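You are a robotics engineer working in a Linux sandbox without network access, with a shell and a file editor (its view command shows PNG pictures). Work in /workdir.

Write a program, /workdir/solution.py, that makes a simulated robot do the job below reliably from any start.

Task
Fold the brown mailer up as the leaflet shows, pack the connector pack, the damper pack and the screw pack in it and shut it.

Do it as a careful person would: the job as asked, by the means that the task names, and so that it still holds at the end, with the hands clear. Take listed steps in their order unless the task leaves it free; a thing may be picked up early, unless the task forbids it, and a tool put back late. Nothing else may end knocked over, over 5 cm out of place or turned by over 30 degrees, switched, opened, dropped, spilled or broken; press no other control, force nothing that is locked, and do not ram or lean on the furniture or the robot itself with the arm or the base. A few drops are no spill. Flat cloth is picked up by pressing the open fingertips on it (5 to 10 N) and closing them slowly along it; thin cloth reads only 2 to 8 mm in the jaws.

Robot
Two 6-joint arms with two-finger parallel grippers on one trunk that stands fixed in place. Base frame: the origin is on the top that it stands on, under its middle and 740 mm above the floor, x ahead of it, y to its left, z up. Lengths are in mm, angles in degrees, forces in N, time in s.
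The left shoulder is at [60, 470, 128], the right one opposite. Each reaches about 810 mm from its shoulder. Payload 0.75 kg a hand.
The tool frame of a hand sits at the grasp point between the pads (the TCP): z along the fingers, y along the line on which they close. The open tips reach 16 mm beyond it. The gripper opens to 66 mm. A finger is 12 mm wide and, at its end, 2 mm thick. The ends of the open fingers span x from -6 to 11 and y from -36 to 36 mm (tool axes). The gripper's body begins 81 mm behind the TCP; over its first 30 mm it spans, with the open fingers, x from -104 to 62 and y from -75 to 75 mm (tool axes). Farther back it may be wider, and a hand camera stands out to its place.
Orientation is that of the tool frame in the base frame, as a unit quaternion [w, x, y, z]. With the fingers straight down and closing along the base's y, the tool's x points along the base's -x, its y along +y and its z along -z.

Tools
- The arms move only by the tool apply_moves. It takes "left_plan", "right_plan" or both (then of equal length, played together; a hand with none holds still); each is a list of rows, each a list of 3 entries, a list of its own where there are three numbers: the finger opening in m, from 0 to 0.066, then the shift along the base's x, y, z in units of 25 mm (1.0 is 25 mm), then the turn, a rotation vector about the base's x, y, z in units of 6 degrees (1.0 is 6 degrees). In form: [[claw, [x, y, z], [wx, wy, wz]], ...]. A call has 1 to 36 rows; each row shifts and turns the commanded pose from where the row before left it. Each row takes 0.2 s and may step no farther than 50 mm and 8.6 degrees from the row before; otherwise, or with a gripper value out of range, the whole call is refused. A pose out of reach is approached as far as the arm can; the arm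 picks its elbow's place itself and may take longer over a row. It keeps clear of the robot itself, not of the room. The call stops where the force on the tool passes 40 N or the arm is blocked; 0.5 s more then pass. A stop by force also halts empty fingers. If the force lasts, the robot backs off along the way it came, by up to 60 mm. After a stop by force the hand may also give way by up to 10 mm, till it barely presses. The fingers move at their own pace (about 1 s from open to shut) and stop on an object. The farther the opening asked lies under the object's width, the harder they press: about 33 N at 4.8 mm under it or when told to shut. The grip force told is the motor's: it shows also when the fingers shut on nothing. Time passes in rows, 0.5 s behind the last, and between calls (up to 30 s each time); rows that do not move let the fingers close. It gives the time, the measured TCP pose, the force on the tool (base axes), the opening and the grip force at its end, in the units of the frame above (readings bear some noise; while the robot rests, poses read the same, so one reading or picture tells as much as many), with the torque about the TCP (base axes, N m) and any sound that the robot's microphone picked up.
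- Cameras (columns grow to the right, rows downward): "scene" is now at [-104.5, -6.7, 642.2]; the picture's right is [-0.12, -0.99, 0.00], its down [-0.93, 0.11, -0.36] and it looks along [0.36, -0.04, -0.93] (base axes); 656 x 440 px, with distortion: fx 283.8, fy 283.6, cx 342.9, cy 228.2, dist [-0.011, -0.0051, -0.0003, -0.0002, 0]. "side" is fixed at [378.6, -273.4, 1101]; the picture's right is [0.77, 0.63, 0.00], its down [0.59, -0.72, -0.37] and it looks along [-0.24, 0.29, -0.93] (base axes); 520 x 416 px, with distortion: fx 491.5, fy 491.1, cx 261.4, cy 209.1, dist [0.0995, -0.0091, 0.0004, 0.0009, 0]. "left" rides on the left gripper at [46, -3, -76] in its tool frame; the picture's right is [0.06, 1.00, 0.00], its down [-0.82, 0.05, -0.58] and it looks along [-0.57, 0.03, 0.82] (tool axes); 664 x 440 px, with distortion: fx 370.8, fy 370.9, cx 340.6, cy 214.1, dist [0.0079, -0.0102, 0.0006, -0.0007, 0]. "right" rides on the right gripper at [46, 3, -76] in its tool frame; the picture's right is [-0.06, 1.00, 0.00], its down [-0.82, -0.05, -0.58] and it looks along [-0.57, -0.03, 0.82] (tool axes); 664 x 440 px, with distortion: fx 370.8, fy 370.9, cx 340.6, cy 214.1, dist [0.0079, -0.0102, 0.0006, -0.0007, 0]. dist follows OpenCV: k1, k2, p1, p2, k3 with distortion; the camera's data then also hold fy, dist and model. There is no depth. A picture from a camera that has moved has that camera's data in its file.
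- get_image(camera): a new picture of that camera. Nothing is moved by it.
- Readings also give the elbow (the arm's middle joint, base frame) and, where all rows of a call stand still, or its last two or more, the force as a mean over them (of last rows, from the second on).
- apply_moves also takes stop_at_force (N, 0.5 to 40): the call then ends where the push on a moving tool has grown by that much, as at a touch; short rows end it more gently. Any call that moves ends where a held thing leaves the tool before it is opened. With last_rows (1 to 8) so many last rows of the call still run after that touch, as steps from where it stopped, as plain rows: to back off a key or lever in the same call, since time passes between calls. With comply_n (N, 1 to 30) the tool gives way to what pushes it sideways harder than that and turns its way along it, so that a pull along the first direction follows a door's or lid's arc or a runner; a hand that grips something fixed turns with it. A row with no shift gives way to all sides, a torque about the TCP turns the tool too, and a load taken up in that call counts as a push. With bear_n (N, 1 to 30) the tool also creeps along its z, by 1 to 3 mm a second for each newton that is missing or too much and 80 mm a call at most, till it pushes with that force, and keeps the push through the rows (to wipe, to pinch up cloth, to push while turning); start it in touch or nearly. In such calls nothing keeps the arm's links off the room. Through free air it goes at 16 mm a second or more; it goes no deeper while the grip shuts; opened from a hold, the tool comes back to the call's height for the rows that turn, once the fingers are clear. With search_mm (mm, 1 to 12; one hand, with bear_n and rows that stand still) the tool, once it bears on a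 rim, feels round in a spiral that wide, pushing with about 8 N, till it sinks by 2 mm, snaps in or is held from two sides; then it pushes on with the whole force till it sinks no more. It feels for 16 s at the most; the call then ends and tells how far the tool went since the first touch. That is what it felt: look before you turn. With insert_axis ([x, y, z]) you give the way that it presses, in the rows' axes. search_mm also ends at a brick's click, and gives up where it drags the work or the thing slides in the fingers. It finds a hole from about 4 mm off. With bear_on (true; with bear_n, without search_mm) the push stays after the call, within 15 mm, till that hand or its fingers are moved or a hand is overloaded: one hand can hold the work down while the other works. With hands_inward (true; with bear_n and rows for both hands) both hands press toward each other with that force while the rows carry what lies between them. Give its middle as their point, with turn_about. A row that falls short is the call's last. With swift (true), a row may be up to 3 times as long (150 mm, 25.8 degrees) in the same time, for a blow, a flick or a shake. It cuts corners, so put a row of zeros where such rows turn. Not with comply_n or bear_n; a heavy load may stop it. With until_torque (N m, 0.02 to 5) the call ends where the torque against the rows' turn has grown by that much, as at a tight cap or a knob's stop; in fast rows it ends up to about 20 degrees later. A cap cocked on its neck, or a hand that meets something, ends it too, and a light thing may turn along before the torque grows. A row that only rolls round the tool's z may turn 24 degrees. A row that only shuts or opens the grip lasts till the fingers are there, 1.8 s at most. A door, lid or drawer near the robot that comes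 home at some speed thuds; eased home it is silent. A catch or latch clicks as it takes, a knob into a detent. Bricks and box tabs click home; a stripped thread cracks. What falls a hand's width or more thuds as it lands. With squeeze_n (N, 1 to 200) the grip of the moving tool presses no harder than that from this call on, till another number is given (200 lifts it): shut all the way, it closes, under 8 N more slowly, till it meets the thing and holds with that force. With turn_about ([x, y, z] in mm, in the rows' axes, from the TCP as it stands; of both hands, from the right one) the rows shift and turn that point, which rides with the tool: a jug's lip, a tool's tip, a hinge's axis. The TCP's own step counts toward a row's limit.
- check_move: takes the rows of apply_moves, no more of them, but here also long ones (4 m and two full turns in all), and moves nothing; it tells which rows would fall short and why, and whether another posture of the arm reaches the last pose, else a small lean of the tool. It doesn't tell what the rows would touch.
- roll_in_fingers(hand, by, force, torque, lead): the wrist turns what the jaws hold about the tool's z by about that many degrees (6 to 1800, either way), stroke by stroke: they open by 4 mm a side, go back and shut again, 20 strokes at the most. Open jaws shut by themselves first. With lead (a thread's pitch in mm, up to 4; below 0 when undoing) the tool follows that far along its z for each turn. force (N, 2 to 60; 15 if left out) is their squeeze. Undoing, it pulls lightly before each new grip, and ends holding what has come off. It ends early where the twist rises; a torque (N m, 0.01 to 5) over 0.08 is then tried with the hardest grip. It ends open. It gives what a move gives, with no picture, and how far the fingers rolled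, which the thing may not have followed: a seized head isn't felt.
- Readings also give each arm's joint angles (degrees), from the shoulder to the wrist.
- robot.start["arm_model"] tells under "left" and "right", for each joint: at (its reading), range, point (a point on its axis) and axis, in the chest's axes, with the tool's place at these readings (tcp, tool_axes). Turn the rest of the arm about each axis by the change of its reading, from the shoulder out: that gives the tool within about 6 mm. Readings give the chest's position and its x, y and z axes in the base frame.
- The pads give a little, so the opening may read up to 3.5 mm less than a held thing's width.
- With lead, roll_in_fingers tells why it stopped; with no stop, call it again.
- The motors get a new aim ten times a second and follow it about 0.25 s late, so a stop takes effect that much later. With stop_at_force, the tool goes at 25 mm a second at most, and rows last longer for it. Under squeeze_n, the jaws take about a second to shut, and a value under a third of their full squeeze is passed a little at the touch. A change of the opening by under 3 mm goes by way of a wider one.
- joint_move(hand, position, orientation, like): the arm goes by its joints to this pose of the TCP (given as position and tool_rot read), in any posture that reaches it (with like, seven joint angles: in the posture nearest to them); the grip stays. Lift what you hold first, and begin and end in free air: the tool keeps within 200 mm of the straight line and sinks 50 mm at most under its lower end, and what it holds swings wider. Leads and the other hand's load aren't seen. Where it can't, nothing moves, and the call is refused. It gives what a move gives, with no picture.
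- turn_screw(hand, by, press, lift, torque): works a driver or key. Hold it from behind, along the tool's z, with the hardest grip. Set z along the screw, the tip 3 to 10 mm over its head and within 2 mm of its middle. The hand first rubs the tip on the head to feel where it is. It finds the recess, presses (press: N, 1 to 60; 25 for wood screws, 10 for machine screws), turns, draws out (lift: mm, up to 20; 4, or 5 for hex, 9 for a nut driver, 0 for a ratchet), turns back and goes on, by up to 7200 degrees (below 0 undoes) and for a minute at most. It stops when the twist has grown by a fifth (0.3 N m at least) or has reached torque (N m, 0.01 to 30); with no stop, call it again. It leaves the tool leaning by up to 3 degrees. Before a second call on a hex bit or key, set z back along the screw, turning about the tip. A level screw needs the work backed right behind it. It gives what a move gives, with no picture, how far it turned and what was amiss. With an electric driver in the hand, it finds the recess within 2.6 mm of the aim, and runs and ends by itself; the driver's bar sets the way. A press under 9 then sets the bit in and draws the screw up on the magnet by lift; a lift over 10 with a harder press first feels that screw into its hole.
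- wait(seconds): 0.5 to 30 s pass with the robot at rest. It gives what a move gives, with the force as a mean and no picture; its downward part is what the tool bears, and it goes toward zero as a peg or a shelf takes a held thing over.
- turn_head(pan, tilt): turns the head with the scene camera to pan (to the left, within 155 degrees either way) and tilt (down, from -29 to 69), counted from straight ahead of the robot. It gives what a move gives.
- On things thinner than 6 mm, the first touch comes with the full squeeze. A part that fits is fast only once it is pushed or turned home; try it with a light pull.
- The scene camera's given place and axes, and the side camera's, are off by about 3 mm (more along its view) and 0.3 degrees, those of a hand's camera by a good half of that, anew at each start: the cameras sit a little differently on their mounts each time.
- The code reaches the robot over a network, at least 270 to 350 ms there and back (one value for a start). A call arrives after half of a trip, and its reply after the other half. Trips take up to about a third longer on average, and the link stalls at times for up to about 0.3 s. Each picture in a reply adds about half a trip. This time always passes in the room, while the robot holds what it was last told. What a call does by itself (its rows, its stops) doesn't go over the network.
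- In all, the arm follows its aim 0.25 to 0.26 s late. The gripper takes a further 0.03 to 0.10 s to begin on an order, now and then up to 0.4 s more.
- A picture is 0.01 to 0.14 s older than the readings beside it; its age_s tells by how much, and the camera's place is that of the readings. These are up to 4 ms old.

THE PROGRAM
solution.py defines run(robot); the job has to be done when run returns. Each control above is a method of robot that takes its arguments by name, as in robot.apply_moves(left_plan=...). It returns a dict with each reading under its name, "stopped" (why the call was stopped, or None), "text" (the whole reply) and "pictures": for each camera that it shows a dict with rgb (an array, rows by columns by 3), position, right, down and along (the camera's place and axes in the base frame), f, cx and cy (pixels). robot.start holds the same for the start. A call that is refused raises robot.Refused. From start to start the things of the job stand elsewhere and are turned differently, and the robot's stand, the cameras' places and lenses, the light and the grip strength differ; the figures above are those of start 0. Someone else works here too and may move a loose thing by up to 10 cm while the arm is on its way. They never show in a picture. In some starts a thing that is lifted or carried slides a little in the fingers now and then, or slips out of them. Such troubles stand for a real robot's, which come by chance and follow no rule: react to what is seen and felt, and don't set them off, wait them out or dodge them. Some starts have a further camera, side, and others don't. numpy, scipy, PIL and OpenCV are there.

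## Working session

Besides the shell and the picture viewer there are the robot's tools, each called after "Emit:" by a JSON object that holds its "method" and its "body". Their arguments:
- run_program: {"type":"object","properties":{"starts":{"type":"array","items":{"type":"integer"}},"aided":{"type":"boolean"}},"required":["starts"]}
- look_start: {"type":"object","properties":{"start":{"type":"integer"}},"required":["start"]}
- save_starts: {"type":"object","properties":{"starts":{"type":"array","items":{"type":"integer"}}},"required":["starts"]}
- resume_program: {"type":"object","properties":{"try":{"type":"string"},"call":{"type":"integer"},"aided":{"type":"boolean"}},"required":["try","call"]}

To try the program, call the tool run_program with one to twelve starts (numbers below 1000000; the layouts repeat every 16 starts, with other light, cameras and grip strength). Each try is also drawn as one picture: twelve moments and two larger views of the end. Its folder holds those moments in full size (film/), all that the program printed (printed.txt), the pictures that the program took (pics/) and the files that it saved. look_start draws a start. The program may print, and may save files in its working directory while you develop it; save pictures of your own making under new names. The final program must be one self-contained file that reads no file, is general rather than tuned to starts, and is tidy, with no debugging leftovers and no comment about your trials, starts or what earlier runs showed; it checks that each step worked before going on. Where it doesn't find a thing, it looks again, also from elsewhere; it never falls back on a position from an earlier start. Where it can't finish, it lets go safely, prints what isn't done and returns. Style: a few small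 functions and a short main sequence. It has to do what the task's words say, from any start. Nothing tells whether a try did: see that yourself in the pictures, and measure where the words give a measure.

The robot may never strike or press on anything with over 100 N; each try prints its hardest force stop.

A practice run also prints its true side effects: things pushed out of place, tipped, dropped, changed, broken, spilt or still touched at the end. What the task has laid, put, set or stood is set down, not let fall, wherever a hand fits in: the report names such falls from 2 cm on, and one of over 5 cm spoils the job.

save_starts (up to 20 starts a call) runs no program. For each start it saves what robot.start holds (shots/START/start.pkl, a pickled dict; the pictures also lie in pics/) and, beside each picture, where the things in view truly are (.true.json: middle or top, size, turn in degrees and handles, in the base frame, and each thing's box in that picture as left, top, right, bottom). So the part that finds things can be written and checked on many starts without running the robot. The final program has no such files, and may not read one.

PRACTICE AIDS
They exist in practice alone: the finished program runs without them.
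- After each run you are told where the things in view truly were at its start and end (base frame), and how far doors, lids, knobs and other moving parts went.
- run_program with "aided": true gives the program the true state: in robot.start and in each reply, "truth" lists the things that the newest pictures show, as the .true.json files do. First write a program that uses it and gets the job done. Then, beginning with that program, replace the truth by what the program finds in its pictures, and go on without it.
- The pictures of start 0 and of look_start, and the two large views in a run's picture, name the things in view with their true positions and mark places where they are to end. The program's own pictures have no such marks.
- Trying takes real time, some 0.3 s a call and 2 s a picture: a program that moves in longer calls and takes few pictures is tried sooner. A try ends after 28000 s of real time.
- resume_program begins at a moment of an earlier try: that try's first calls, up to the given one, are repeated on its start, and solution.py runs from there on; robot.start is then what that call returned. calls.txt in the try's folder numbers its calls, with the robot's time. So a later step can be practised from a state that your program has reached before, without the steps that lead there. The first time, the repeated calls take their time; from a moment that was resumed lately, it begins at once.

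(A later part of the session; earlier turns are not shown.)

Emit:
{"method": "run_program", "body": {"starts": [53,61,65,67,69,71,72,73,74,75], "aided": true}}

```text
start 53: the program ran to its end; ended at 626 s after 333 calls; force stops 0; side effects: none; picture: runs/072_start53/film.png
truly, at the start (base frame, mm): brown mailer middle [152.0, -108.0, 2.0], turned 70.0 degrees; connector pack middle [135.0, 282.0, 28.0], turned 85.0 degrees; brown mailer inside top [149.0, -107.0, 3.0], turned 70.0 degrees; damper pack middle [214.0, 277.0, 23.0], turned 90.0 degrees; screw pack middle [56.0, 288.0, 22.0], turned 80.0 degrees; brown mailer right front ear middle [278.0, -25.0, 2.0], turned to -0.0 degrees (shut 90.0, open 0.0); brown mailer right wall top middle [209.0, 47.0, 2.0], turned to 0.0 degrees (shut 90.0, open 0.0); brown mailer right outer wall middle [197.0, 14.0, 2.0], turned to -0.0 degrees (shut 90.0, open 0.0); brown mailer right inner wall middle [221.0, 79.0, 2.0], turned to 0.0 degrees (shut 90.0, open 0.0); brown mailer front wall middle [237.0, -139.0, 2.0], turned to 0.0 degrees (shut 90.0, open 0.0); brown mailer right back ear middle [110.0, 36.0, 2.0], turned to 0.0 degrees (shut 90.0, open 0.0); brown mailer back wall middle [67.0, -77.0, 2.0], turned to -0.0 degrees (shut 90.0, open 0.0); brown mailer left front ear middle [194.0, -253.0, 2.0], turned to -0.0 degrees (shut 90.0, open 0.0); brown mailer right lid wing middle [21.0, 58.0, 2.0], turned to 0.0 degrees (shut 90.0, open 0.0); brown mailer left outer wall middle [107.0, -230.0, 2.0], turned to -0.0 degrees (shut 90.0, open 0.0); brown mailer lid middle [-16.0, -46.0, 2.0], turned to -0.0 degrees (shut 90.0, open 0.0)
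truly, at the end (base frame, mm): brown mailer middle [114.0, -16.0, 2.0], turned 90.0 degrees; connector pack middle [108.0, -64.0, 19.0], turned -179.0 degrees; brown mailer inside top [110.0, -16.0, 3.0], turned 90.0 degrees; damper pack middle [106.0, -16.0, 14.0], turned 176.0 degrees; screw pack middle [109.0, 35.0, 13.0], turned 179.0 degrees; brown mailer left wall top middle [114.0, -112.0, 64.0], turned to 92.5 degrees (shut 90.0, open 0.0); brown mailer left front ear middle [149.0, -112.0, 33.0], turned to 89.5 degrees (shut 90.0, open 0.0); brown mailer right wall top middle [114.0, 79.0, 64.0], turned to 92.5 degrees (shut 90.0, open 0.0); brown mailer left outer wall middle [114.0, -115.0, 33.0], turned to 89.6 degrees (shut 90.0, open 0.0); brown mailer left lid wing middle [111.0, -104.0, 39.0], turned to 89.0 degrees (shut 90.0, open 0.0); brown mailer left inner wall middle [114.0, -108.0, 33.0], turned to 86.8 degrees (shut 90.0, open 0.0); parts board middle [132.0, 282.0, 6.0], turned 86.0 degrees; brown mailer right front ear middle [149.0, 79.0, 33.0], turned to 89.5 degrees (shut 90.0, open 0.0); brown mailer left back ear middle [81.0, -112.0, 32.0], turned to 89.5 degrees (shut 90.0, open 0.0); brown mailer right outer wall middle [114.0, 82.0, 33.0], turned to 89.6 degrees (shut 90.0, open 0.0); brown mailer right lid wing middle [111.0, 71.0, 39.0], turned to 89.0 degrees (shut 90.0, open 0.0)
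truly, parts that move: brown mailer right front ear turns from 90 (shut) to 0 (open) degrees: -0 at the start, -1.1 to 163.7 on the way, 89.5 at the end; brown mailer right wall top turns from 90 (shut) to 0 (open) degrees: 0 at the start, 0 to 99.3 on the way, 92.5 at the end; brown mailer right outer wall turns from 90 (shut) to 0 (open) degrees: -0 at the start, -0.8 to 90.5 on the way, 89.6 at the end; brown mailer right inner wall turns from 90 (shut) to 0 (open) degrees: 0 at the start, 0 to 100.7 on the way, 86.8 at the end; brown mailer front wall turns from 90 (shut) to 0 (open) degrees: 0 at the start, 0 to 97.9 on the way, 86.8 at the end; brown mailer right back ear turns from 90 (shut) to 0 (open) degrees: 0 at the start, -3.3 to 146.3 on the way, 89.5 at the end; brown mailer back wall turns from 90 (shut) to 0 (open) degrees: -0 at the start, -0.1 to 136.4 on the way, 88.7 at the end; brown mailer left front ear turns from 90 (shut) to 0 (open) degrees: -0 at the start, -1.4 to 159.6 on the way, 89.5 at the end

start 61: the program ran to its end; ended at 611 s after 341 calls; force stops 0; side effects: none; picture: runs/072_start61/film.png
truly, at the start (base frame, mm): brown mailer middle [181.0, -66.0, 2.0], turned 109.0 degrees; connector pack middle [148.0, 281.0, 28.0], turned 108.0 degrees; brown mailer inside top [178.0, -67.0, 3.0], turned 109.0 degrees; damper pack middle [223.0, 308.0, 23.0], turned 113.0 degrees; screw pack middle [74.0, 255.0, 22.0], turned 103.0 degrees; brown mailer left inner wall middle [246.0, -254.0, 2.0], turned to 0.0 degrees (shut 90.0, open 0.0); brown mailer left wall top middle [235.0, -222.0, 2.0], turned to 0.0 degrees (shut 90.0, open 0.0); parts board middle [145.0, 280.0, 6.0], turned 109.0 degrees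; brown mailer left outer wall middle [224.0, -189.0, 2.0], turned to -0.0 degrees (shut 90.0, open 0.0); brown mailer left front ear middle [305.0, -151.0, 2.0], turned to -0.0 degrees (shut 90.0, open 0.0); brown mailer left back ear middle [137.0, -209.0, 2.0], turned to 0.0 degrees (shut 90.0, open 0.0)
truly, at the end (base frame, mm): brown mailer middle [112.0, -19.0, 2.0], turned 90.0 degrees; brown mailer inside top [108.0, -19.0, 3.0], turned 90.0 degrees; damper pack middle [109.0, -17.0, 14.0], turned 178.0 degrees; screw pack middle [113.0, 34.0, 13.0], turned 179.0 degrees; brown mailer left wall top middle [112.0, -114.0, 64.0], turned to 92.7 degrees (shut 90.0, open 0.0); brown mailer left front ear middle [147.0, -114.0, 33.0], turned to 89.5 degrees (shut 90.0, open 0.0); brown mailer right wall top middle [112.0, 76.0, 64.0], turned to 92.3 degrees (shut 90.0, open 0.0); brown mailer left outer wall middle [112.0, -117.0, 33.0], turned to 89.6 degrees (shut 90.0, open 0.0); brown mailer left lid wing middle [110.0, -106.0, 39.0], turned to 89.0 degrees (shut 90.0, open 0.0); parts board middle [145.0, 280.0, 6.0], turned 109.0 degrees; brown mailer left inner wall middle [112.0, -110.0, 33.0], turned to 86.7 degrees (shut 90.0, open 0.0); brown mailer right front ear middle [146.0, 76.0, 33.0], turned to 89.5 degrees (shut 90.0, open 0.0); brown mailer left back ear middle [79.0, -114.0, 32.0], turned to 89.5 degrees (shut 90.0, open 0.0); brown mailer right outer wall middle [112.0, 80.0, 33.0], turned to 89.6 degrees (shut 90.0, open 0.0); brown mailer right lid wing middle [110.0, 69.0, 39.0], turned to 89.0 degrees (shut 90.0, open 0.0); brown mailer right inner wall middle [112.0, 73.0, 33.0], turned to 87.1 degrees (shut 90.0, open 0.0)
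truly, parts that move: brown mailer left inner wall turns from 90 (shut) to 0 (open) degrees: 0 at the start, 0 to 108.6 on the way, 86.7 at the end; brown mailer left wall top turns from 90 (shut) to 0 (open) degrees: 0 at the start, 0 to 99.1 on the way, 92.7 at the end; brown mailer left outer wall turns from 90 (shut) to 0 (open) degrees: -0 at the start, -0.1 to 90.4 on the way, 89.6 at the end; brown mailer left front ear turns from 90 (shut) to 0 (open) degrees: -0 at the start, -1.2 to 161.3 on the way, 89.5 at the end; brown mailer left back ear turns from 90 (shut) to 0 (open) degrees: 0 at the start, -2.1 to 157.4 on the way, 89.5 at the end; brown mailer right front ear turns from 90 (shut) to 0 (open) degrees: -0 at the start, -0.9 to 161.7 on the way, 89.5 at the end; brown mailer right inner wall turns from 90 (shut) to 0 (open) degrees: 0 at the start, 0 to 110.4 on the way, 87.1 at the end; brown mailer front wall turns from 90 (shut) to 0 (open) degrees: 0 at the start, 0 to 98.4 on the way, 87.2 at the end

start 65: the program ran to its end; ended at 644 s after 337 calls; force stops 0; side effects: none; picture: runs/072_start65/film.png
truly, at the start (base frame, mm): brown mailer middle [180.0, -43.0, 2.0], turned 66.0 degrees; connector pack middle [141.0, 334.0, 28.0], turned 86.0 degrees; brown mailer inside top [177.0, -41.0, 3.0], turned 66.0 degrees; damper pack middle [220.0, 330.0, 23.0], turned 91.0 degrees; screw pack middle [62.0, 338.0, 22.0], turned 81.0 degrees; parts board middle [138.0, 334.0, 6.0], turned 87.0 degrees; brown mailer right inner wall middle [262.0, 139.0, 2.0], turned to 0.0 degrees (shut 90.0, open 0.0); brown mailer left front ear middle [212.0, -190.0, 2.0], turned to -0.0 degrees (shut 90.0, open 0.0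); brown mailer right wall top middle [248.0, 107.0, 2.0], turned to 0.0 degrees (shut 90.0, open 0.0)
truly, at the end (base frame, mm): brown mailer middle [113.0, -12.0, 2.0], turned 91.0 degrees; connector pack middle [107.0, -62.0, 19.0], turned -179.0 degrees; brown mailer inside top [109.0, -13.0, 3.0], turned 91.0 degrees; damper pack middle [106.0, -8.0, 14.0], turned -179.0 degrees; screw pack middle [116.0, 37.0, 13.0], turned 177.0 degrees; brown mailer left wall top middle [115.0, -108.0, 64.0], turned to 92.6 degrees (shut 90.0, open 0.0); brown mailer right wall top middle [112.0, 83.0, 64.0], turned to 93.0 degrees (shut 90.0, open 0.0); brown mailer left front ear middle [149.0, -107.0, 33.0], turned to 89.5 degrees (shut 90.0, open 0.0); brown mailer left outer wall middle [115.0, -111.0, 33.0], turned to 89.6 degrees (shut 90.0, open 0.0); brown mailer left lid wing middle [113.0, -100.0, 39.0], turned to 89.0 degrees (shut 90.0, open 0.0); brown mailer left inner wall middle [115.0, -104.0, 33.0], turned to 86.7 degrees (shut 90.0, open 0.0); brown mailer right front ear middle [146.0, 83.0, 33.0], turned to 89.5 degrees (shut 90.0, open 0.0); brown mailer right outer wall middle [112.0, 86.0, 33.0], turned to 89.6 degrees (shut 90.0, open 0.0); brown mailer left back ear middle [82.0, -108.0, 32.0], turned to 89.5 degrees (shut 90.0, open 0.0); brown mailer right lid wing middle [110.0, 75.0, 39.0], turned to 89.0 degrees (shut 90.0, open 0.0); brown mailer right inner wall middle [112.0, 79.0, 33.0], turned to 86.4 degrees (shut 90.0, open 0.0)
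truly, parts that move: brown mailer right inner wall turns from 90 (shut) to 0 (open) degrees: 0 at the start, 0 to 100.9 on the way, 86.4 at the end; brown mailer left front ear turns from 90 (shut) to 0 (open) degrees: -0 at the start, -1.3 to 161.8 on the way, 89.5 at the end; brown mailer right wall top turns from 90 (shut) to 0 (open) degrees: 0 at the start, 0 to 99.2 on the way, 93 at the end; brown mailer front wall turns from 90 (shut) to 0 (open) degrees: 0 at the start, 0 to 97.1 on the way, 86.9 at the end; brown mailer left wall top turns from 90 (shut) to 0 (open) degrees: 0 at the start, 0 to 99.1 on the way, 92.6 at the end; brown mailer left outer wall turns from 90 (shut) to 0 (open) degrees: -0 at the start, -0 to 90.4 on the way, 89.6 at the end; brown mailer left inner wall turns from 90 (shut) to 0 (open) degrees: 0 at the start, 0 to 110.5 on the way, 86.7 at the end; brown mailer right outer wall turns from 90 (shut) to 0 (open) degrees: -0 at the start, -0.8 to 90.5 on the way, 89.6 at the end

start 67: the program ran to its end; ended at 676 s after 357 calls; force stops 0; side effects: none; picture: runs/072_start67/film.png
truly, at the start (base frame, mm): brown mailer middle [179.0, -29.0, 2.0], turned 78.0 degrees; connector pack middle [126.0, 269.0, 28.0], turned 99.0 degrees; brown mailer inside top [175.0, -29.0, 3.0], turned 78.0 degrees; damper pack middle [204.0, 282.0, 23.0], turned 104.0 degrees; screw pack middle [48.0, 256.0, 22.0], turned 94.0 degrees; brown mailer left front ear middle [241.0, -166.0, 2.0], turned to -0.0 degrees (shut 90.0, open 0.0); parts board middle [123.0, 268.0, 6.0], turned 100.0 degrees; brown mailer left inner wall middle [138.0, -224.0, 2.0], turned to 0.0 degrees (shut 90.0, open 0.0); brown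 mailer right inner wall middle [220.0, 166.0, 2.0], turned to 0.0 degrees (shut 90.0, open 0.0); brown mailer left wall top middle [145.0, -191.0, 2.0], turned to 0.0 degrees (shut 90.0, open 0.0); brown mailer left outer wall middle [152.0, -157.0, 2.0], turned to -0.0 degrees (shut 90.0, open 0.0)
truly, at the end (base frame, mm): brown mailer middle [116.0, -15.0, 2.0], turned 89.0 degrees; connector pack middle [107.0, -64.0, 19.0], turned 179.0 degrees; brown mailer inside top [112.0, -15.0, 3.0], turned 89.0 degrees; screw pack middle [109.0, 36.0, 13.0], turned 177.0 degrees; brown mailer left wall top middle [114.0, -111.0, 64.0], turned to 92.1 degrees (shut 90.0, open 0.0); brown mailer right wall top middle [117.0, 80.0, 64.0], turned to 92.2 degrees (shut 90.0, open 0.0); brown mailer left front ear middle [148.0, -111.0, 33.0], turned to 89.5 degrees (shut 90.0, open 0.0); brown mailer left outer wall middle [114.0, -114.0, 33.0], turned to 89.6 degrees (shut 90.0, open 0.0); brown mailer left lid wing middle [111.0, -103.0, 39.0], turned to 89.0 degrees (shut 90.0, open 0.0); brown mailer left inner wall middle [114.0, -107.0, 33.0], turned to 87.3 degrees (shut 90.0, open 0.0); parts board middle [123.0, 269.0, 6.0], turned 100.0 degrees; brown mailer right front ear middle [151.0, 79.0, 33.0], turned to 89.5 degrees (shut 90.0, open 0.0); brown mailer right outer wall middle [117.0, 83.0, 33.0], turned to 89.6 degrees (shut 90.0, open 0.0); brown mailer left back ear middle [81.0, -110.0, 32.0], turned to 89.5 degrees (shut 90.0, open 0.0); brown mailer right lid wing middle [114.0, 72.0, 39.0], turned to 89.0 degrees (shut 90.0, open 0.0); brown mailer right inner wall middle [117.0, 76.0, 33.0], turned to 87.2 degrees (shut 90.0, open 0.0)
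truly, parts that move: brown mailer left front ear turns from 90 (shut) to 0 (open) degrees: -0 at the start, -1.4 to 161 on the way, 89.5 at the end; brown mailer left inner wall turns from 90 (shut) to 0 (open) degrees: 0 at the start, 0 to 107.3 on the way, 87.3 at the end; brown mailer right inner wall turns from 90 (shut) to 0 (open) degrees: 0 at the start, 0 to 109.4 on the way, 87.2 at the end; brown mailer left wall top turns from 90 (shut) to 0 (open) degrees: 0 at the start, 0 to 98.9 on the way, 92.1 at the end; brown mailer left outer wall turns from 90 (shut) to 0 (open) degrees: -0 at the start, -0.1 to 90.4 on the way, 89.6 at the end; brown mailer right wall top turns from 90 (shut) to 0 (open) degrees: 0 at the start, 0 to 99.2 on the way, 92.2 at the end; brown mailer right outer wall turns from 90 (shut) to 0 (open) degrees: -0 at the start, -0.9 to 90.4 on the way, 89.6 at the end; brown mailer right front ear turns from 90 (shut) to 0 (open) degrees: -0 at the start, -1.1 to 161.8 on the way, 89.5 at the end
pack: the fingers missed the pack

start 69: the program ran to its end; ended at 619 s after 333 calls; force stops 0; side effects: none; picture: runs/072_start69/film.png
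truly, at the start (base frame, mm): brown mailer middle [152.0, -108.0, 2.0], turned 70.0 degrees; connector pack middle [135.0, 282.0, 28.0], turned 85.0 degrees; brown mailer inside top [148.0, -107.0, 3.0], turned 70.0 degrees; damper pack middle [214.0, 277.0, 23.0], turned 90.0 degrees; screw pack middle [56.0, 288.0, 22.0], turned 80.0 degrees; parts board middle [132.0, 282.0, 6.0], turned 86.0 degrees; brown mailer left front ear middle [194.0, -253.0, 2.0], turned to -0.0 degrees (shut 90.0, open 0.0); brown mailer right inner wall middle [221.0, 79.0, 2.0], turned to 0.0 degrees (shut 90.0, open 0.0); brown mailer left inner wall middle [84.0, -295.0, 2.0], turned to 0.0 degrees (shut 90.0, open 0.0); brown mailer left wall top middle [95.0, -263.0, 2.0], turned to 0.0 degrees (shut 90.0, open 0.0); brown mailer front wall middle [237.0, -139.0, 2.0], turned to 0.0 degrees (shut 90.0, open 0.0); brown mailer right wall top middle [209.0, 47.0, 2.0], turned to 0.0 degrees (shut 90.0, open 0.0); brown mailer left outer wall middle [107.0, -230.0, 2.0], turned to -0.0 degrees (shut 90.0, open 0.0); brown mailer right outer wall middle [197.0, 14.0, 2.0], turned to -0.0 degrees (shut 90.0, open 0.0)
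truly, at the end (base frame, mm): brown mailer middle [115.0, -13.0, 2.0], turned 90.0 degrees; connector pack middle [112.0, -60.0, 19.0], turned -178.0 degrees; brown mailer inside top [111.0, -13.0, 3.0], turned 90.0 degrees; damper pack middle [110.0, -10.0, 14.0], turned 178.0 degrees; screw pack middle [112.0, 39.0, 13.0], turned 179.0 degrees; brown mailer left wall top middle [115.0, -108.0, 64.0], turned to 93.2 degrees (shut 90.0, open 0.0); brown mailer left front ear middle [150.0, -108.0, 33.0], turned to 89.5 degrees (shut 90.0, open 0.0); brown mailer right wall top middle [114.0, 82.0, 64.0], turned to 92.4 degrees (shut 90.0, open 0.0); brown mailer left outer wall middle [115.0, -112.0, 33.0], turned to 89.6 degrees (shut 90.0, open 0.0); brown mailer left lid wing middle [113.0, -101.0, 39.0], turned to 89.0 degrees (shut 90.0, open 0.0); brown mailer left inner wall middle [115.0, -105.0, 33.0], turned to 86.2 degrees (shut 90.0, open 0.0); parts board middle [132.0, 282.0, 6.0], turned 86.0 degrees; brown mailer right front ear middle [148.0, 82.0, 33.0], turned to 89.5 degrees (shut 90.0, open 0.0); brown mailer right outer wall middle [114.0, 85.0, 33.0], turned to 89.6 degrees (shut 90.0, open 0.0); brown mailer left back ear middle [82.0, -109.0, 32.0], turned to 89.5 degrees (shut 90.0, open 0.0); brown mailer right lid wing middle [111.0, 74.0, 39.0], turned to 89.0 degrees (shut 90.0, open 0.0)
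truly, parts that move: brown mailer left front ear turns from 90 (shut) to 0 (open) degrees: -0 at the start, -1.4 to 161.3 on the way, 89.5 at the end; brown mailer right inner wall turns from 90 (shut) to 0 (open) degrees: 0 at the start, 0 to 109.2 on the way, 86.9 at the end; brown mailer left inner wall turns from 90 (shut) to 0 (open) degrees: 0 at the start, 0 to 101.1 on the way, 86.2 at the end; brown mailer left wall top turns from 90 (shut) to 0 (open) degrees: 0 at the start, 0 to 99.1 on the way, 93.2 at the end; brown mailer front wall turns from 90 (shut) to 0 (open) degrees: 0 at the start, 0 to 97.7 on the way, 86.9 at the end; brown mailer right wall top turns from 90 (shut) to 0 (open) degrees: 0 at the start, 0 to 99.3 on the way, 92.4 at the end; brown mailer left outer wall turns from 90 (shut) to 0 (open) degrees: -0 at the start, -0.1 to 90.4 on the way, 89.6 at the end; brown mailer right outer wall turns from 90 (shut) to 0 (open) degrees: -0 at the start, -0.6 to 90.4 on the way, 89.6 at the end

start 71: the program ran to its end; ended at 493 s after 281 calls; force stops 0; side effects: none; picture: runs/072_start71/film.png
truly, at the start (base frame, mm): brown mailer middle [183.0, -49.0, 2.0], turned 97.0 degrees; connector pack middle [130.0, 287.0, 28.0], turned 86.0 degrees; brown mailer inside top [179.0, -49.0, 3.0], turned 97.0 degrees; damper pack middle [209.0, 284.0, 23.0], turned 91.0 degrees; screw pack middle [51.0, 291.0, 22.0], turned 81.0 degrees; brown mailer front wall middle [272.0, -38.0, 2.0], turned to 0.0 degrees (shut 90.0, open 0.0); brown mailer right front ear middle [257.0, 83.0, 2.0], turned to -0.0 degrees (shut 90.0, open 0.0); brown mailer right outer wall middle [167.0, 80.0, 2.0], turned to -0.0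 degrees (shut 90.0, open 0.0); brown mailer right wall top middle [163.0, 115.0, 2.0], turned to 0.0 degrees (shut 90.0, open 0.0); brown mailer left front ear middle [286.0, -158.0, 2.0], turned to -0.0 degrees (shut 90.0, open 0.0); brown mailer right inner wall middle [159.0, 149.0, 2.0], turned to 0.0 degrees (shut 90.0, open 0.0); brown mailer back wall middle [93.0, -60.0, 2.0], turned to -0.0 degrees (shut 90.0, open 0.0); brown mailer left outer wall middle [199.0, -178.0, 2.0], turned to -0.0 degrees (shut 90.0, open 0.0); brown mailer right back ear middle [80.0, 61.0, 2.0], turned to 0.0 degrees (shut 90.0, open 0.0); brown mailer left wall top middle [203.0, -212.0, 2.0], turned to 0.0 degrees (shut 90.0, open 0.0); brown mailer left back ear middle [109.0, -180.0, 2.0], turned to 0.0 degrees (shut 90.0, open 0.0)
truly, at the end (base frame, mm): brown mailer middle [184.0, -28.0, 2.0], turned 138.0 degrees; connector pack middle [215.0, -64.0, 19.0], turned -130.0 degrees; brown mailer inside top [181.0, -31.0, 3.0], turned 138.0 degrees; damper pack middle [193.0, 167.0, 14.0], turned 166.0 degrees; screw pack middle [51.0, 291.0, 22.0], turned 81.0 degrees; brown mailer left lid wing middle [215.0, -159.0, 120.0], turned to 0.7 degrees (shut 90.0, open 0.0); brown mailer left wall top middle [255.0, -91.0, 64.0], turned to 93.3 degrees (shut 90.0, open 0.0); brown mailer left back ear middle [233.0, -116.0, 32.0], turned to 89.5 degrees (shut 90.0, open 0.0); brown mailer left outer wall middle [258.0, -93.0, 33.0], turned to 89.6 degrees (shut 90.0, open 0.0); brown mailer left inner wall middle [252.0, -89.0, 33.0], turned to 86.1 degrees (shut 90.0, open 0.0); brown mailer tuck flap middle [116.0, -105.0, 201.0], turned to 0.2 degrees (shut 90.0, open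 0.0); parts board middle [127.0, 287.0, 6.0], turned 87.0 degrees; brown mailer left front ear middle [278.0, -65.0, 33.0], turned to 89.5 degrees (shut 90.0, open 0.0); brown mailer lid middle [133.0, -86.0, 119.0], turned to -15.9 degrees (shut 90.0, open 0.0); brown mailer back wall middle [144.0, -73.0, 33.0], turned to 88.7 degrees (shut 90.0, open 0.0); brown mailer front wall middle [224.0, 18.0, 33.0], turned to 86.1 degrees (shut 90.0, open 0.0)
truly, parts that move: brown mailer front wall turns from 90 (shut) to 0 (open) degrees: 0 at the start, 0 to 97.3 on the way, 86.1 at the end; brown mailer right front ear turns from 90 (shut) to 0 (open) degrees: -0 at the start, -0.8 to 163.5 on the way, 89.5 at the end; brown mailer right outer wall turns from 90 (shut) to 0 (open) degrees: -0 at the start, -0.7 to 90.5 on the way, 89.6 at the end; brown mailer right wall top turns from 90 (shut) to 0 (open) degrees: 0 at the start, 0 to 99.2 on the way, 93.4 at the end; brown mailer left front ear turns from 90 (shut) to 0 (open) degrees: -0 at the start, -0.9 to 163 on the way, 89.5 at the end; brown mailer right inner wall turns from 90 (shut) to 0 (open) degrees: 0 at the start, 0 to 99.7 on the way, 86 at the end; brown mailer back wall turns from 90 (shut) to 0 (open) degrees: -0 at the start, -0 to 138.5 on the way, 88.7 at the end; brown mailer left outer wall turns from 90 (shut) to 0 (open) degrees: -0 at the start, -0.1 to 90.4 on the way, 89.6 at the end
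pack: stopped in row 18 (left hand): the held thing left the tool; the commanded pose is now the measured one
pack: the pack is not to be seen
pack: a pose is out of reach

start 72: the program ran to its end; ended at 675 s after 357 calls; force stops 0; side effects: none; picture: runs/072_start72/film.png
truly, at the start (base frame, mm): brown mailer middle [175.0, -41.0, 2.0], turned 113.0 degrees; connector pack middle [123.0, 302.0, 28.0], turned 83.0 degrees; brown mailer inside top [172.0, -42.0, 3.0], turned 113.0 degrees; damper pack middle [201.0, 294.0, 23.0], turned 88.0 degrees; screw pack middle [44.0, 310.0, 22.0], turned 78.0 degrees; brown mailer front wall middle [258.0, -5.0, 2.0], turned to 0.0 degrees (shut 90.0, open 0.0); brown mailer right front ear middle [210.0, 106.0, 2.0], turned to -0.0 degrees (shut 90.0, open 0.0); brown mailer left front ear middle [305.0, -117.0, 2.0], turned to -0.0 degrees (shut 90.0, open 0.0); brown mailer right outer wall middle [124.0, 79.0, 2.0], turned to -0.0 degrees (shut 90.0, open 0.0); brown mailer left outer wall middle [226.0, -160.0, 2.0], turned to -0.0 degrees (shut 90.0, open 0.0); brown mailer right wall top middle [111.0, 111.0, 2.0], turned to 0.0 degrees (shut 90.0, open 0.0); brown mailer left wall top middle [240.0, -192.0, 2.0], turned to 0.0 degrees (shut 90.0, open 0.0); brown mailer back wall middle [92.0, -76.0, 2.0], turned to -0.0 degrees (shut 90.0, open 0.0); brown mailer right inner wall middle [97.0, 142.0, 2.0], turned to 0.0 degrees (shut 90.0, open 0.0); brown mailer left inner wall middle [254.0, -224.0, 2.0], turned to 0.0 degrees (shut 90.0, open 0.0); brown mailer right back ear middle [46.0, 36.0, 2.0], turned to 0.0 degrees (shut 90.0, open 0.0)
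truly, at the end (base frame, mm): brown mailer middle [115.0, -16.0, 2.0], turned 87.0 degrees; connector pack middle [108.0, -62.0, 19.0], turned 177.0 degrees; brown mailer inside top [111.0, -15.0, 3.0], turned 87.0 degrees; damper pack middle [110.0, -17.0, 14.0], turned 176.0 degrees; screw pack middle [115.0, 36.0, 13.0], turned 176.0 degrees; brown mailer left wall top middle [111.0, -111.0, 64.0], turned to 92.6 degrees (shut 90.0, open 0.0); brown mailer right wall top middle [119.0, 80.0, 64.0], turned to 92.4 degrees (shut 90.0, open 0.0); brown mailer left front ear middle [145.0, -112.0, 33.0], turned to 89.5 degrees (shut 90.0, open 0.0); brown mailer left outer wall middle [111.0, -114.0, 33.0], turned to 89.6 degrees (shut 90.0, open 0.0); brown mailer left lid wing middle [108.0, -103.0, 39.0], turned to 89.0 degrees (shut 90.0, open 0.0); brown mailer left inner wall middle [111.0, -107.0, 33.0], turned to 86.7 degrees (shut 90.0, open 0.0); brown mailer right front ear middle [154.0, 78.0, 33.0], turned to 89.5 degrees (shut 90.0, open 0.0); brown mailer right outer wall middle [120.0, 83.0, 33.0], turned to 89.6 degrees (shut 90.0, open 0.0); parts board middle [120.0, 303.0, 6.0], turned 84.0 degrees; brown mailer right lid wing middle [116.0, 72.0, 39.0], turned to 89.0 degrees (shut 90.0, open 0.0); brown mailer right inner wall middle [119.0, 76.0, 33.0], turned to 86.9 degrees (shut 90.0, open 0.0)
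truly, parts that move: brown mailer front wall turns from 90 (shut) to 0 (open) degrees: 0 at the start, 0 to 99.7 on the way, 87.1 at the end; brown mailer right front ear turns from 90 (shut) to 0 (open) degrees: -0 at the start, -0.9 to 163.2 on the way, 89.5 at the end; brown mailer left front ear turns from 90 (shut) to 0 (open) degrees: -0 at the start, -0.9 to 162.2 on the way, 89.5 at the end; brown mailer right outer wall turns from 90 (shut) to 0 (open) degrees: -0 at the start, -0.6 to 90.4 on the way, 89.6 at the end; brown mailer left outer wall turns from 90 (shut) to 0 (open) degrees: -0 at the start, -0 to 90.4 on the way, 89.6 at the end; brown mailer right wall top turns from 90 (shut) to 0 (open) degrees: 0 at the start, 0 to 98.5 on the way, 92.4 at the end; brown mailer left wall top turns from 90 (shut) to 0 (open) degrees: 0 at the start, 0 to 99.1 on the way, 92.6 at the end; brown mailer back wall turns from 90 (shut) to 0 (open) degrees: -0 at the start, -0.1 to 135.9 on the way, 88.7 at the end
pack: stopped in row 9 (left hand): the force on the tool changed by as much as was asked; the commanded pose now lies on the row's line, as far along as the tool got

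start 73: the program ran to its end; ended at 739 s after 394 calls; force stops 0; side effects: none; picture: runs/072_start73/film.png
truly, at the start (base frame, mm): brown mailer middle [175.0, -96.0, 2.0], turned 64.0 degrees; connector pack middle [141.0, 306.0, 28.0], turned 81.0 degrees; brown mailer inside top [171.0, -94.0, 3.0], turned 64.0 degrees; damper pack middle [219.0, 295.0, 23.0], turned 86.0 degrees; screw pack middle [63.0, 317.0, 22.0], turned 76.0 degrees; parts board middle [138.0, 306.0, 6.0], turned 82.0 degrees; brown mailer left front ear middle [202.0, -244.0, 2.0], turned to -0.0 degrees (shut 90.0, open 0.0); brown mailer front wall middle [256.0, -136.0, 2.0], turned to 0.0 degrees (shut 90.0, open 0.0); brown mailer left inner wall middle [87.0, -275.0, 2.0], turned to 0.0 degrees (shut 90.0, open 0.0); brown mailer left wall top middle [102.0, -244.0, 2.0], turned to 0.0 degrees (shut 90.0, open 0.0); brown mailer left outer wall middle [118.0, -213.0, 2.0], turned to -0.0 degrees (shut 90.0, open 0.0)
truly, at the end (base frame, mm): brown mailer middle [115.0, -14.0, 2.0], turned 90.0 degrees; connector pack middle [110.0, -63.0, 19.0], turned -179.0 degrees; brown mailer inside top [111.0, -14.0, 3.0], turned 90.0 degrees; damper pack middle [105.0, -18.0, 14.0], turned 176.0 degrees; screw pack middle [111.0, 35.0, 13.0], turned 178.0 degrees; brown mailer left wall top middle [116.0, -109.0, 64.0], turned to 92.5 degrees (shut 90.0, open 0.0); brown mailer right wall top middle [114.0, 81.0, 64.0], turned to 92.8 degrees (shut 90.0, open 0.0); brown mailer left front ear middle [150.0, -109.0, 33.0], turned to 89.5 degrees (shut 90.0, open 0.0); brown mailer left outer wall middle [116.0, -113.0, 33.0], turned to 89.5 degrees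 (shut 90.0, open 0.0); brown mailer left lid wing middle [112.0, -102.0, 39.0], turned to 89.0 degrees (shut 90.0, open 0.0); brown mailer left inner wall middle [116.0, -106.0, 33.0], turned to 86.8 degrees (shut 90.0, open 0.0); brown mailer right front ear middle [149.0, 81.0, 33.0], turned to 89.5 degrees (shut 90.0, open 0.0); parts board middle [138.0, 306.0, 6.0], turned 82.0 degrees; brown mailer right outer wall middle [114.0, 84.0, 33.0], turned to 89.6 degrees (shut 90.0, open 0.0); brown mailer left back ear middle [82.0, -110.0, 32.0], turned to 89.5 degrees (shut 90.0, open 0.0); brown mailer right lid wing middle [111.0, 73.0, 39.0], turned to 89.0 degrees (shut 90.0, open 0.0)
truly, parts that move: brown mailer left front ear turns from 90 (shut) to 0 (open) degrees: -0 at the start, -0.7 to 161.7 on the way, 89.5 at the end; brown mailer front wall turns from 90 (shut) to 0 (open) degrees: 0 at the start, 0 to 97.1 on the way, 87 at the end; brown mailer left inner wall turns from 90 (shut) to 0 (open) degrees: 0 at the start, 0 to 108.5 on the way, 86.8 at the end; brown mailer left wall top turns from 90 (shut) to 0 (open) degrees: 0 at the start, 0 to 99 on the way, 92.5 at the end; brown mailer left outer wall turns from 90 (shut) to 0 (open) degrees: -0 at the start, -0 to 90.4 on the way, 89.5 at the end; brown mailer right inner wall turns from 90 (shut) to 0 (open) degrees: 0 at the start, 0 to 99.9 on the way, 86.5 at the end; brown mailer right wall top turns from 90 (shut) to 0 (open) degrees: 0 at the start, 0 to 99 on the way, 92.8 at the end; brown mailer right front ear turns from 90 (shut) to 0 (open) degrees: -0 at the start, -0.7 to 163.8 on the way, 89.5 at the end
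pack: stopped in row 14 (left hand): the held thing left the tool; the commanded pose is now the measured one
pack: stopped in row 10 (left hand): the force on the tool changed by as much as was asked; the commanded pose now lies on the row's line, as far along as the tool got
pack: the fingers missed the pack

start 74: the program ran to its end; ended at 605 s after 334 calls; force stops 0; side effects: none; picture: runs/072_start74/film.png
truly, at the start (base frame, mm): brown mailer middle [165.0, -93.0, 2.0], turned 55.0 degrees; connector pack middle [158.0, 262.0, 28.0], turned 86.0 degrees; brown mailer inside top [162.0, -91.0, 3.0], turned 55.0 degrees; damper pack middle [236.0, 257.0, 23.0], turned 91.0 degrees; screw pack middle [79.0, 267.0, 22.0], turned 81.0 degrees; parts board middle [155.0, 262.0, 6.0], turned 87.0 degrees; brown mailer left front ear middle [169.0, -244.0, 2.0], turned to -0.0 degrees (shut 90.0, open 0.0); brown mailer front wall middle [239.0, -145.0, 2.0], turned to 0.0 degrees (shut 90.0, open 0.0)
truly, at the end (base frame, mm): brown mailer middle [111.0, -14.0, 2.0], turned 88.0 degrees; connector pack middle [107.0, -61.0, 19.0], turned -180.0 degrees; brown mailer inside top [107.0, -14.0, 3.0], turned 88.0 degrees; damper pack middle [108.0, -12.0, 14.0], turned 177.0 degrees; screw pack middle [111.0, 38.0, 13.0], turned 178.0 degrees; brown mailer left wall top middle [109.0, -109.0, 64.0], turned to 93.2 degrees (shut 90.0, open 0.0); brown mailer right wall top middle [114.0, 81.0, 64.0], turned to 92.8 degrees (shut 90.0, open 0.0); brown mailer left front ear middle [143.0, -110.0, 33.0], turned to 89.5 degrees (shut 90.0, open 0.0); parts board middle [155.0, 262.0, 6.0], turned 87.0 degrees; brown mailer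 left outer wall middle [109.0, -112.0, 33.0], turned to 89.6 degrees (shut 90.0, open 0.0); brown mailer left lid wing middle [106.0, -101.0, 39.0], turned to 89.0 degrees (shut 90.0, open 0.0); brown mailer left inner wall middle [109.0, -105.0, 33.0], turned to 86.2 degrees (shut 90.0, open 0.0); brown mailer right front ear middle [148.0, 80.0, 33.0], turned to 89.5 degrees (shut 90.0, open 0.0); brown mailer right outer wall middle [114.0, 85.0, 33.0], turned to 89.6 degrees (shut 90.0, open 0.0); brown mailer right lid wing middle [111.0, 74.0, 39.0], turned to 89.0 degrees (shut 90.0, open 0.0); brown mailer right inner wall middle [114.0, 78.0, 33.0], turned to 86.5 degrees (shut 90.0, open 0.0)
truly, parts that move: brown mailer left front ear turns from 90 (shut) to 0 (open) degrees: -0 at the start, -1.2 to 162.7 on the way, 89.5 at the end; brown mailer front wall turns from 90 (shut) to 0 (open) degrees: 0 at the start, 0 to 98.2 on the way, 87.5 at the end; brown mailer right inner wall turns from 90 (shut) to 0 (open) degrees: 0 at the start, 0 to 104.2 on the way, 86.5 at the end; brown mailer right front ear turns from 90 (shut) to 0 (open) degrees: -0 at the start, -1.1 to 164 on the way, 89.5 at the end; brown mailer left outer wall turns from 90 (shut) to 0 (open) degrees: -0 at the start, -0 to 90.4 on the way, 89.6 at the end; brown mailer right wall top turns from 90 (shut) to 0 (open) degrees: 0 at the start, 0 to 98.3 on the way, 92.8 at the end; brown mailer left wall top turns from 90 (shut) to 0 (open) degrees: 0 at the start, 0 to 99 on the way, 93.2 at the end; brown mailer right back ear turns from 90 (shut) to 0 (open) degrees: 0 at the start, -2.1 to 141 on the way, 89.5 at the end

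start 75: the program ran to its end; ended at 621 s after 338 calls; force stops 0; side effects: none; picture: runs/072_start75/film.png
truly, at the start (base frame, mm): brown mailer middle [179.0, -80.0, 2.0], turned 110.0 degrees; connector pack middle [100.0, 315.0, 28.0], turned 89.0 degrees; brown mailer inside top [175.0, -81.0, 3.0], turned 110.0 degrees; damper pack middle [179.0, 315.0, 23.0], turned 94.0 degrees; screw pack middle [21.0, 314.0, 22.0], turned 84.0 degrees; brown mailer left inner wall middle [248.0, -267.0, 2.0], turned to 0.0 degrees (shut 90.0, open 0.0); brown mailer left wall top middle [236.0, -234.0, 2.0], turned to 0.0 degrees (shut 90.0, open 0.0); brown mailer left outer wall middle [224.0, -202.0, 2.0], turned to -0.0 degrees (shut 90.0, open 0.0); parts board middle [97.0, 315.0, 6.0], turned 90.0 degrees; brown mailer left front ear middle [304.0, -163.0, 2.0], turned to -0.0 degrees (shut 90.0, open 0.0); brown mailer left back ear middle [137.0, -224.0, 2.0], turned to 0.0 degrees (shut 90.0, open 0.0); brown mailer right front ear middle [220.0, 65.0, 2.0], turned to -0.0 degrees (shut 90.0, open 0.0); brown mailer right inner wall middle [110.0, 107.0, 2.0], turned to 0.0 degrees (shut 90.0, open 0.0); brown mailer right wall top middle [122.0, 75.0, 2.0], turned to 0.0 degrees (shut 90.0, open 0.0)
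truly, at the end (base frame, mm): brown mailer middle [113.0, -15.0, 2.0], turned 90.0 degrees; connector pack middle [110.0, -61.0, 19.0], turned -179.0 degrees; brown mailer inside top [109.0, -15.0, 3.0], turned 90.0 degrees; damper pack middle [109.0, -14.0, 14.0], turned 179.0 degrees; screw pack middle [109.0, 37.0, 13.0], turned 178.0 degrees; brown mailer left wall top middle [113.0, -110.0, 64.0], turned to 92.7 degrees (shut 90.0, open 0.0); brown mailer right wall top middle [114.0, 81.0, 64.0], turned to 92.1 degrees (shut 90.0, open 0.0); brown mailer left front ear middle [148.0, -110.0, 33.0], turned to 89.5 degrees (shut 90.0, open 0.0); brown mailer left outer wall middle [113.0, -113.0, 33.0], turned to 89.5 degrees (shut 90.0, open 0.0); brown mailer left lid wing middle [109.0, -102.0, 39.0], turned to 89.0 degrees (shut 90.0, open 0.0); brown mailer left inner wall middle [113.0, -106.0, 33.0], turned to 86.7 degrees (shut 90.0, open 0.0); brown mailer right front ear middle [148.0, 81.0, 33.0], turned to 89.5 degrees (shut 90.0, open 0.0); brown mailer right outer wall middle [114.0, 84.0, 33.0], turned to 89.5 degrees (shut 90.0, open 0.0); brown mailer right lid wing middle [109.0, 73.0, 39.0], turned to 89.0 degrees (shut 90.0, open 0.0); brown mailer left back ear middle [79.0, -110.0, 33.0], turned to 89.5 degrees (shut 90.0, open 0.0); brown mailer right inner wall middle [114.0, 77.0, 33.0], turned to 87.2 degrees (shut 90.0, open 0.0)
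truly, parts that move: brown mailer left inner wall turns from 90 (shut) to 0 (open) degrees: 0 at the start, 0 to 109.5 on the way, 86.7 at the end; brown mailer left wall top turns from 90 (shut) to 0 (open) degrees: 0 at the start, 0 to 98.9 on the way, 92.7 at the end; brown mailer left outer wall turns from 90 (shut) to 0 (open) degrees: -0 at the start, -0 to 90.4 on the way, 89.5 at the end; brown mailer left front ear turns from 90 (shut) to 0 (open) degrees: -0 at the start, -1.2 to 162.1 on the way, 89.5 at the end; brown mailer left back ear turns from 90 (shut) to 0 (open) degrees: 0 at the start, -2.5 to 155.2 on the way, 89.5 at the end; brown mailer right front ear turns from 90 (shut) to 0 (open) degrees: -0 at the start, -1 to 164 on the way, 89.5 at the end; brown mailer right inner wall turns from 90 (shut) to 0 (open) degrees: 0 at the start, 0 to 109.9 on the way, 87.2 at the end; brown mailer right wall top turns from 90 (shut) to 0 (open) degrees: 0 at the start, 0 to 99.1 on the way, 92.1 at the end
```

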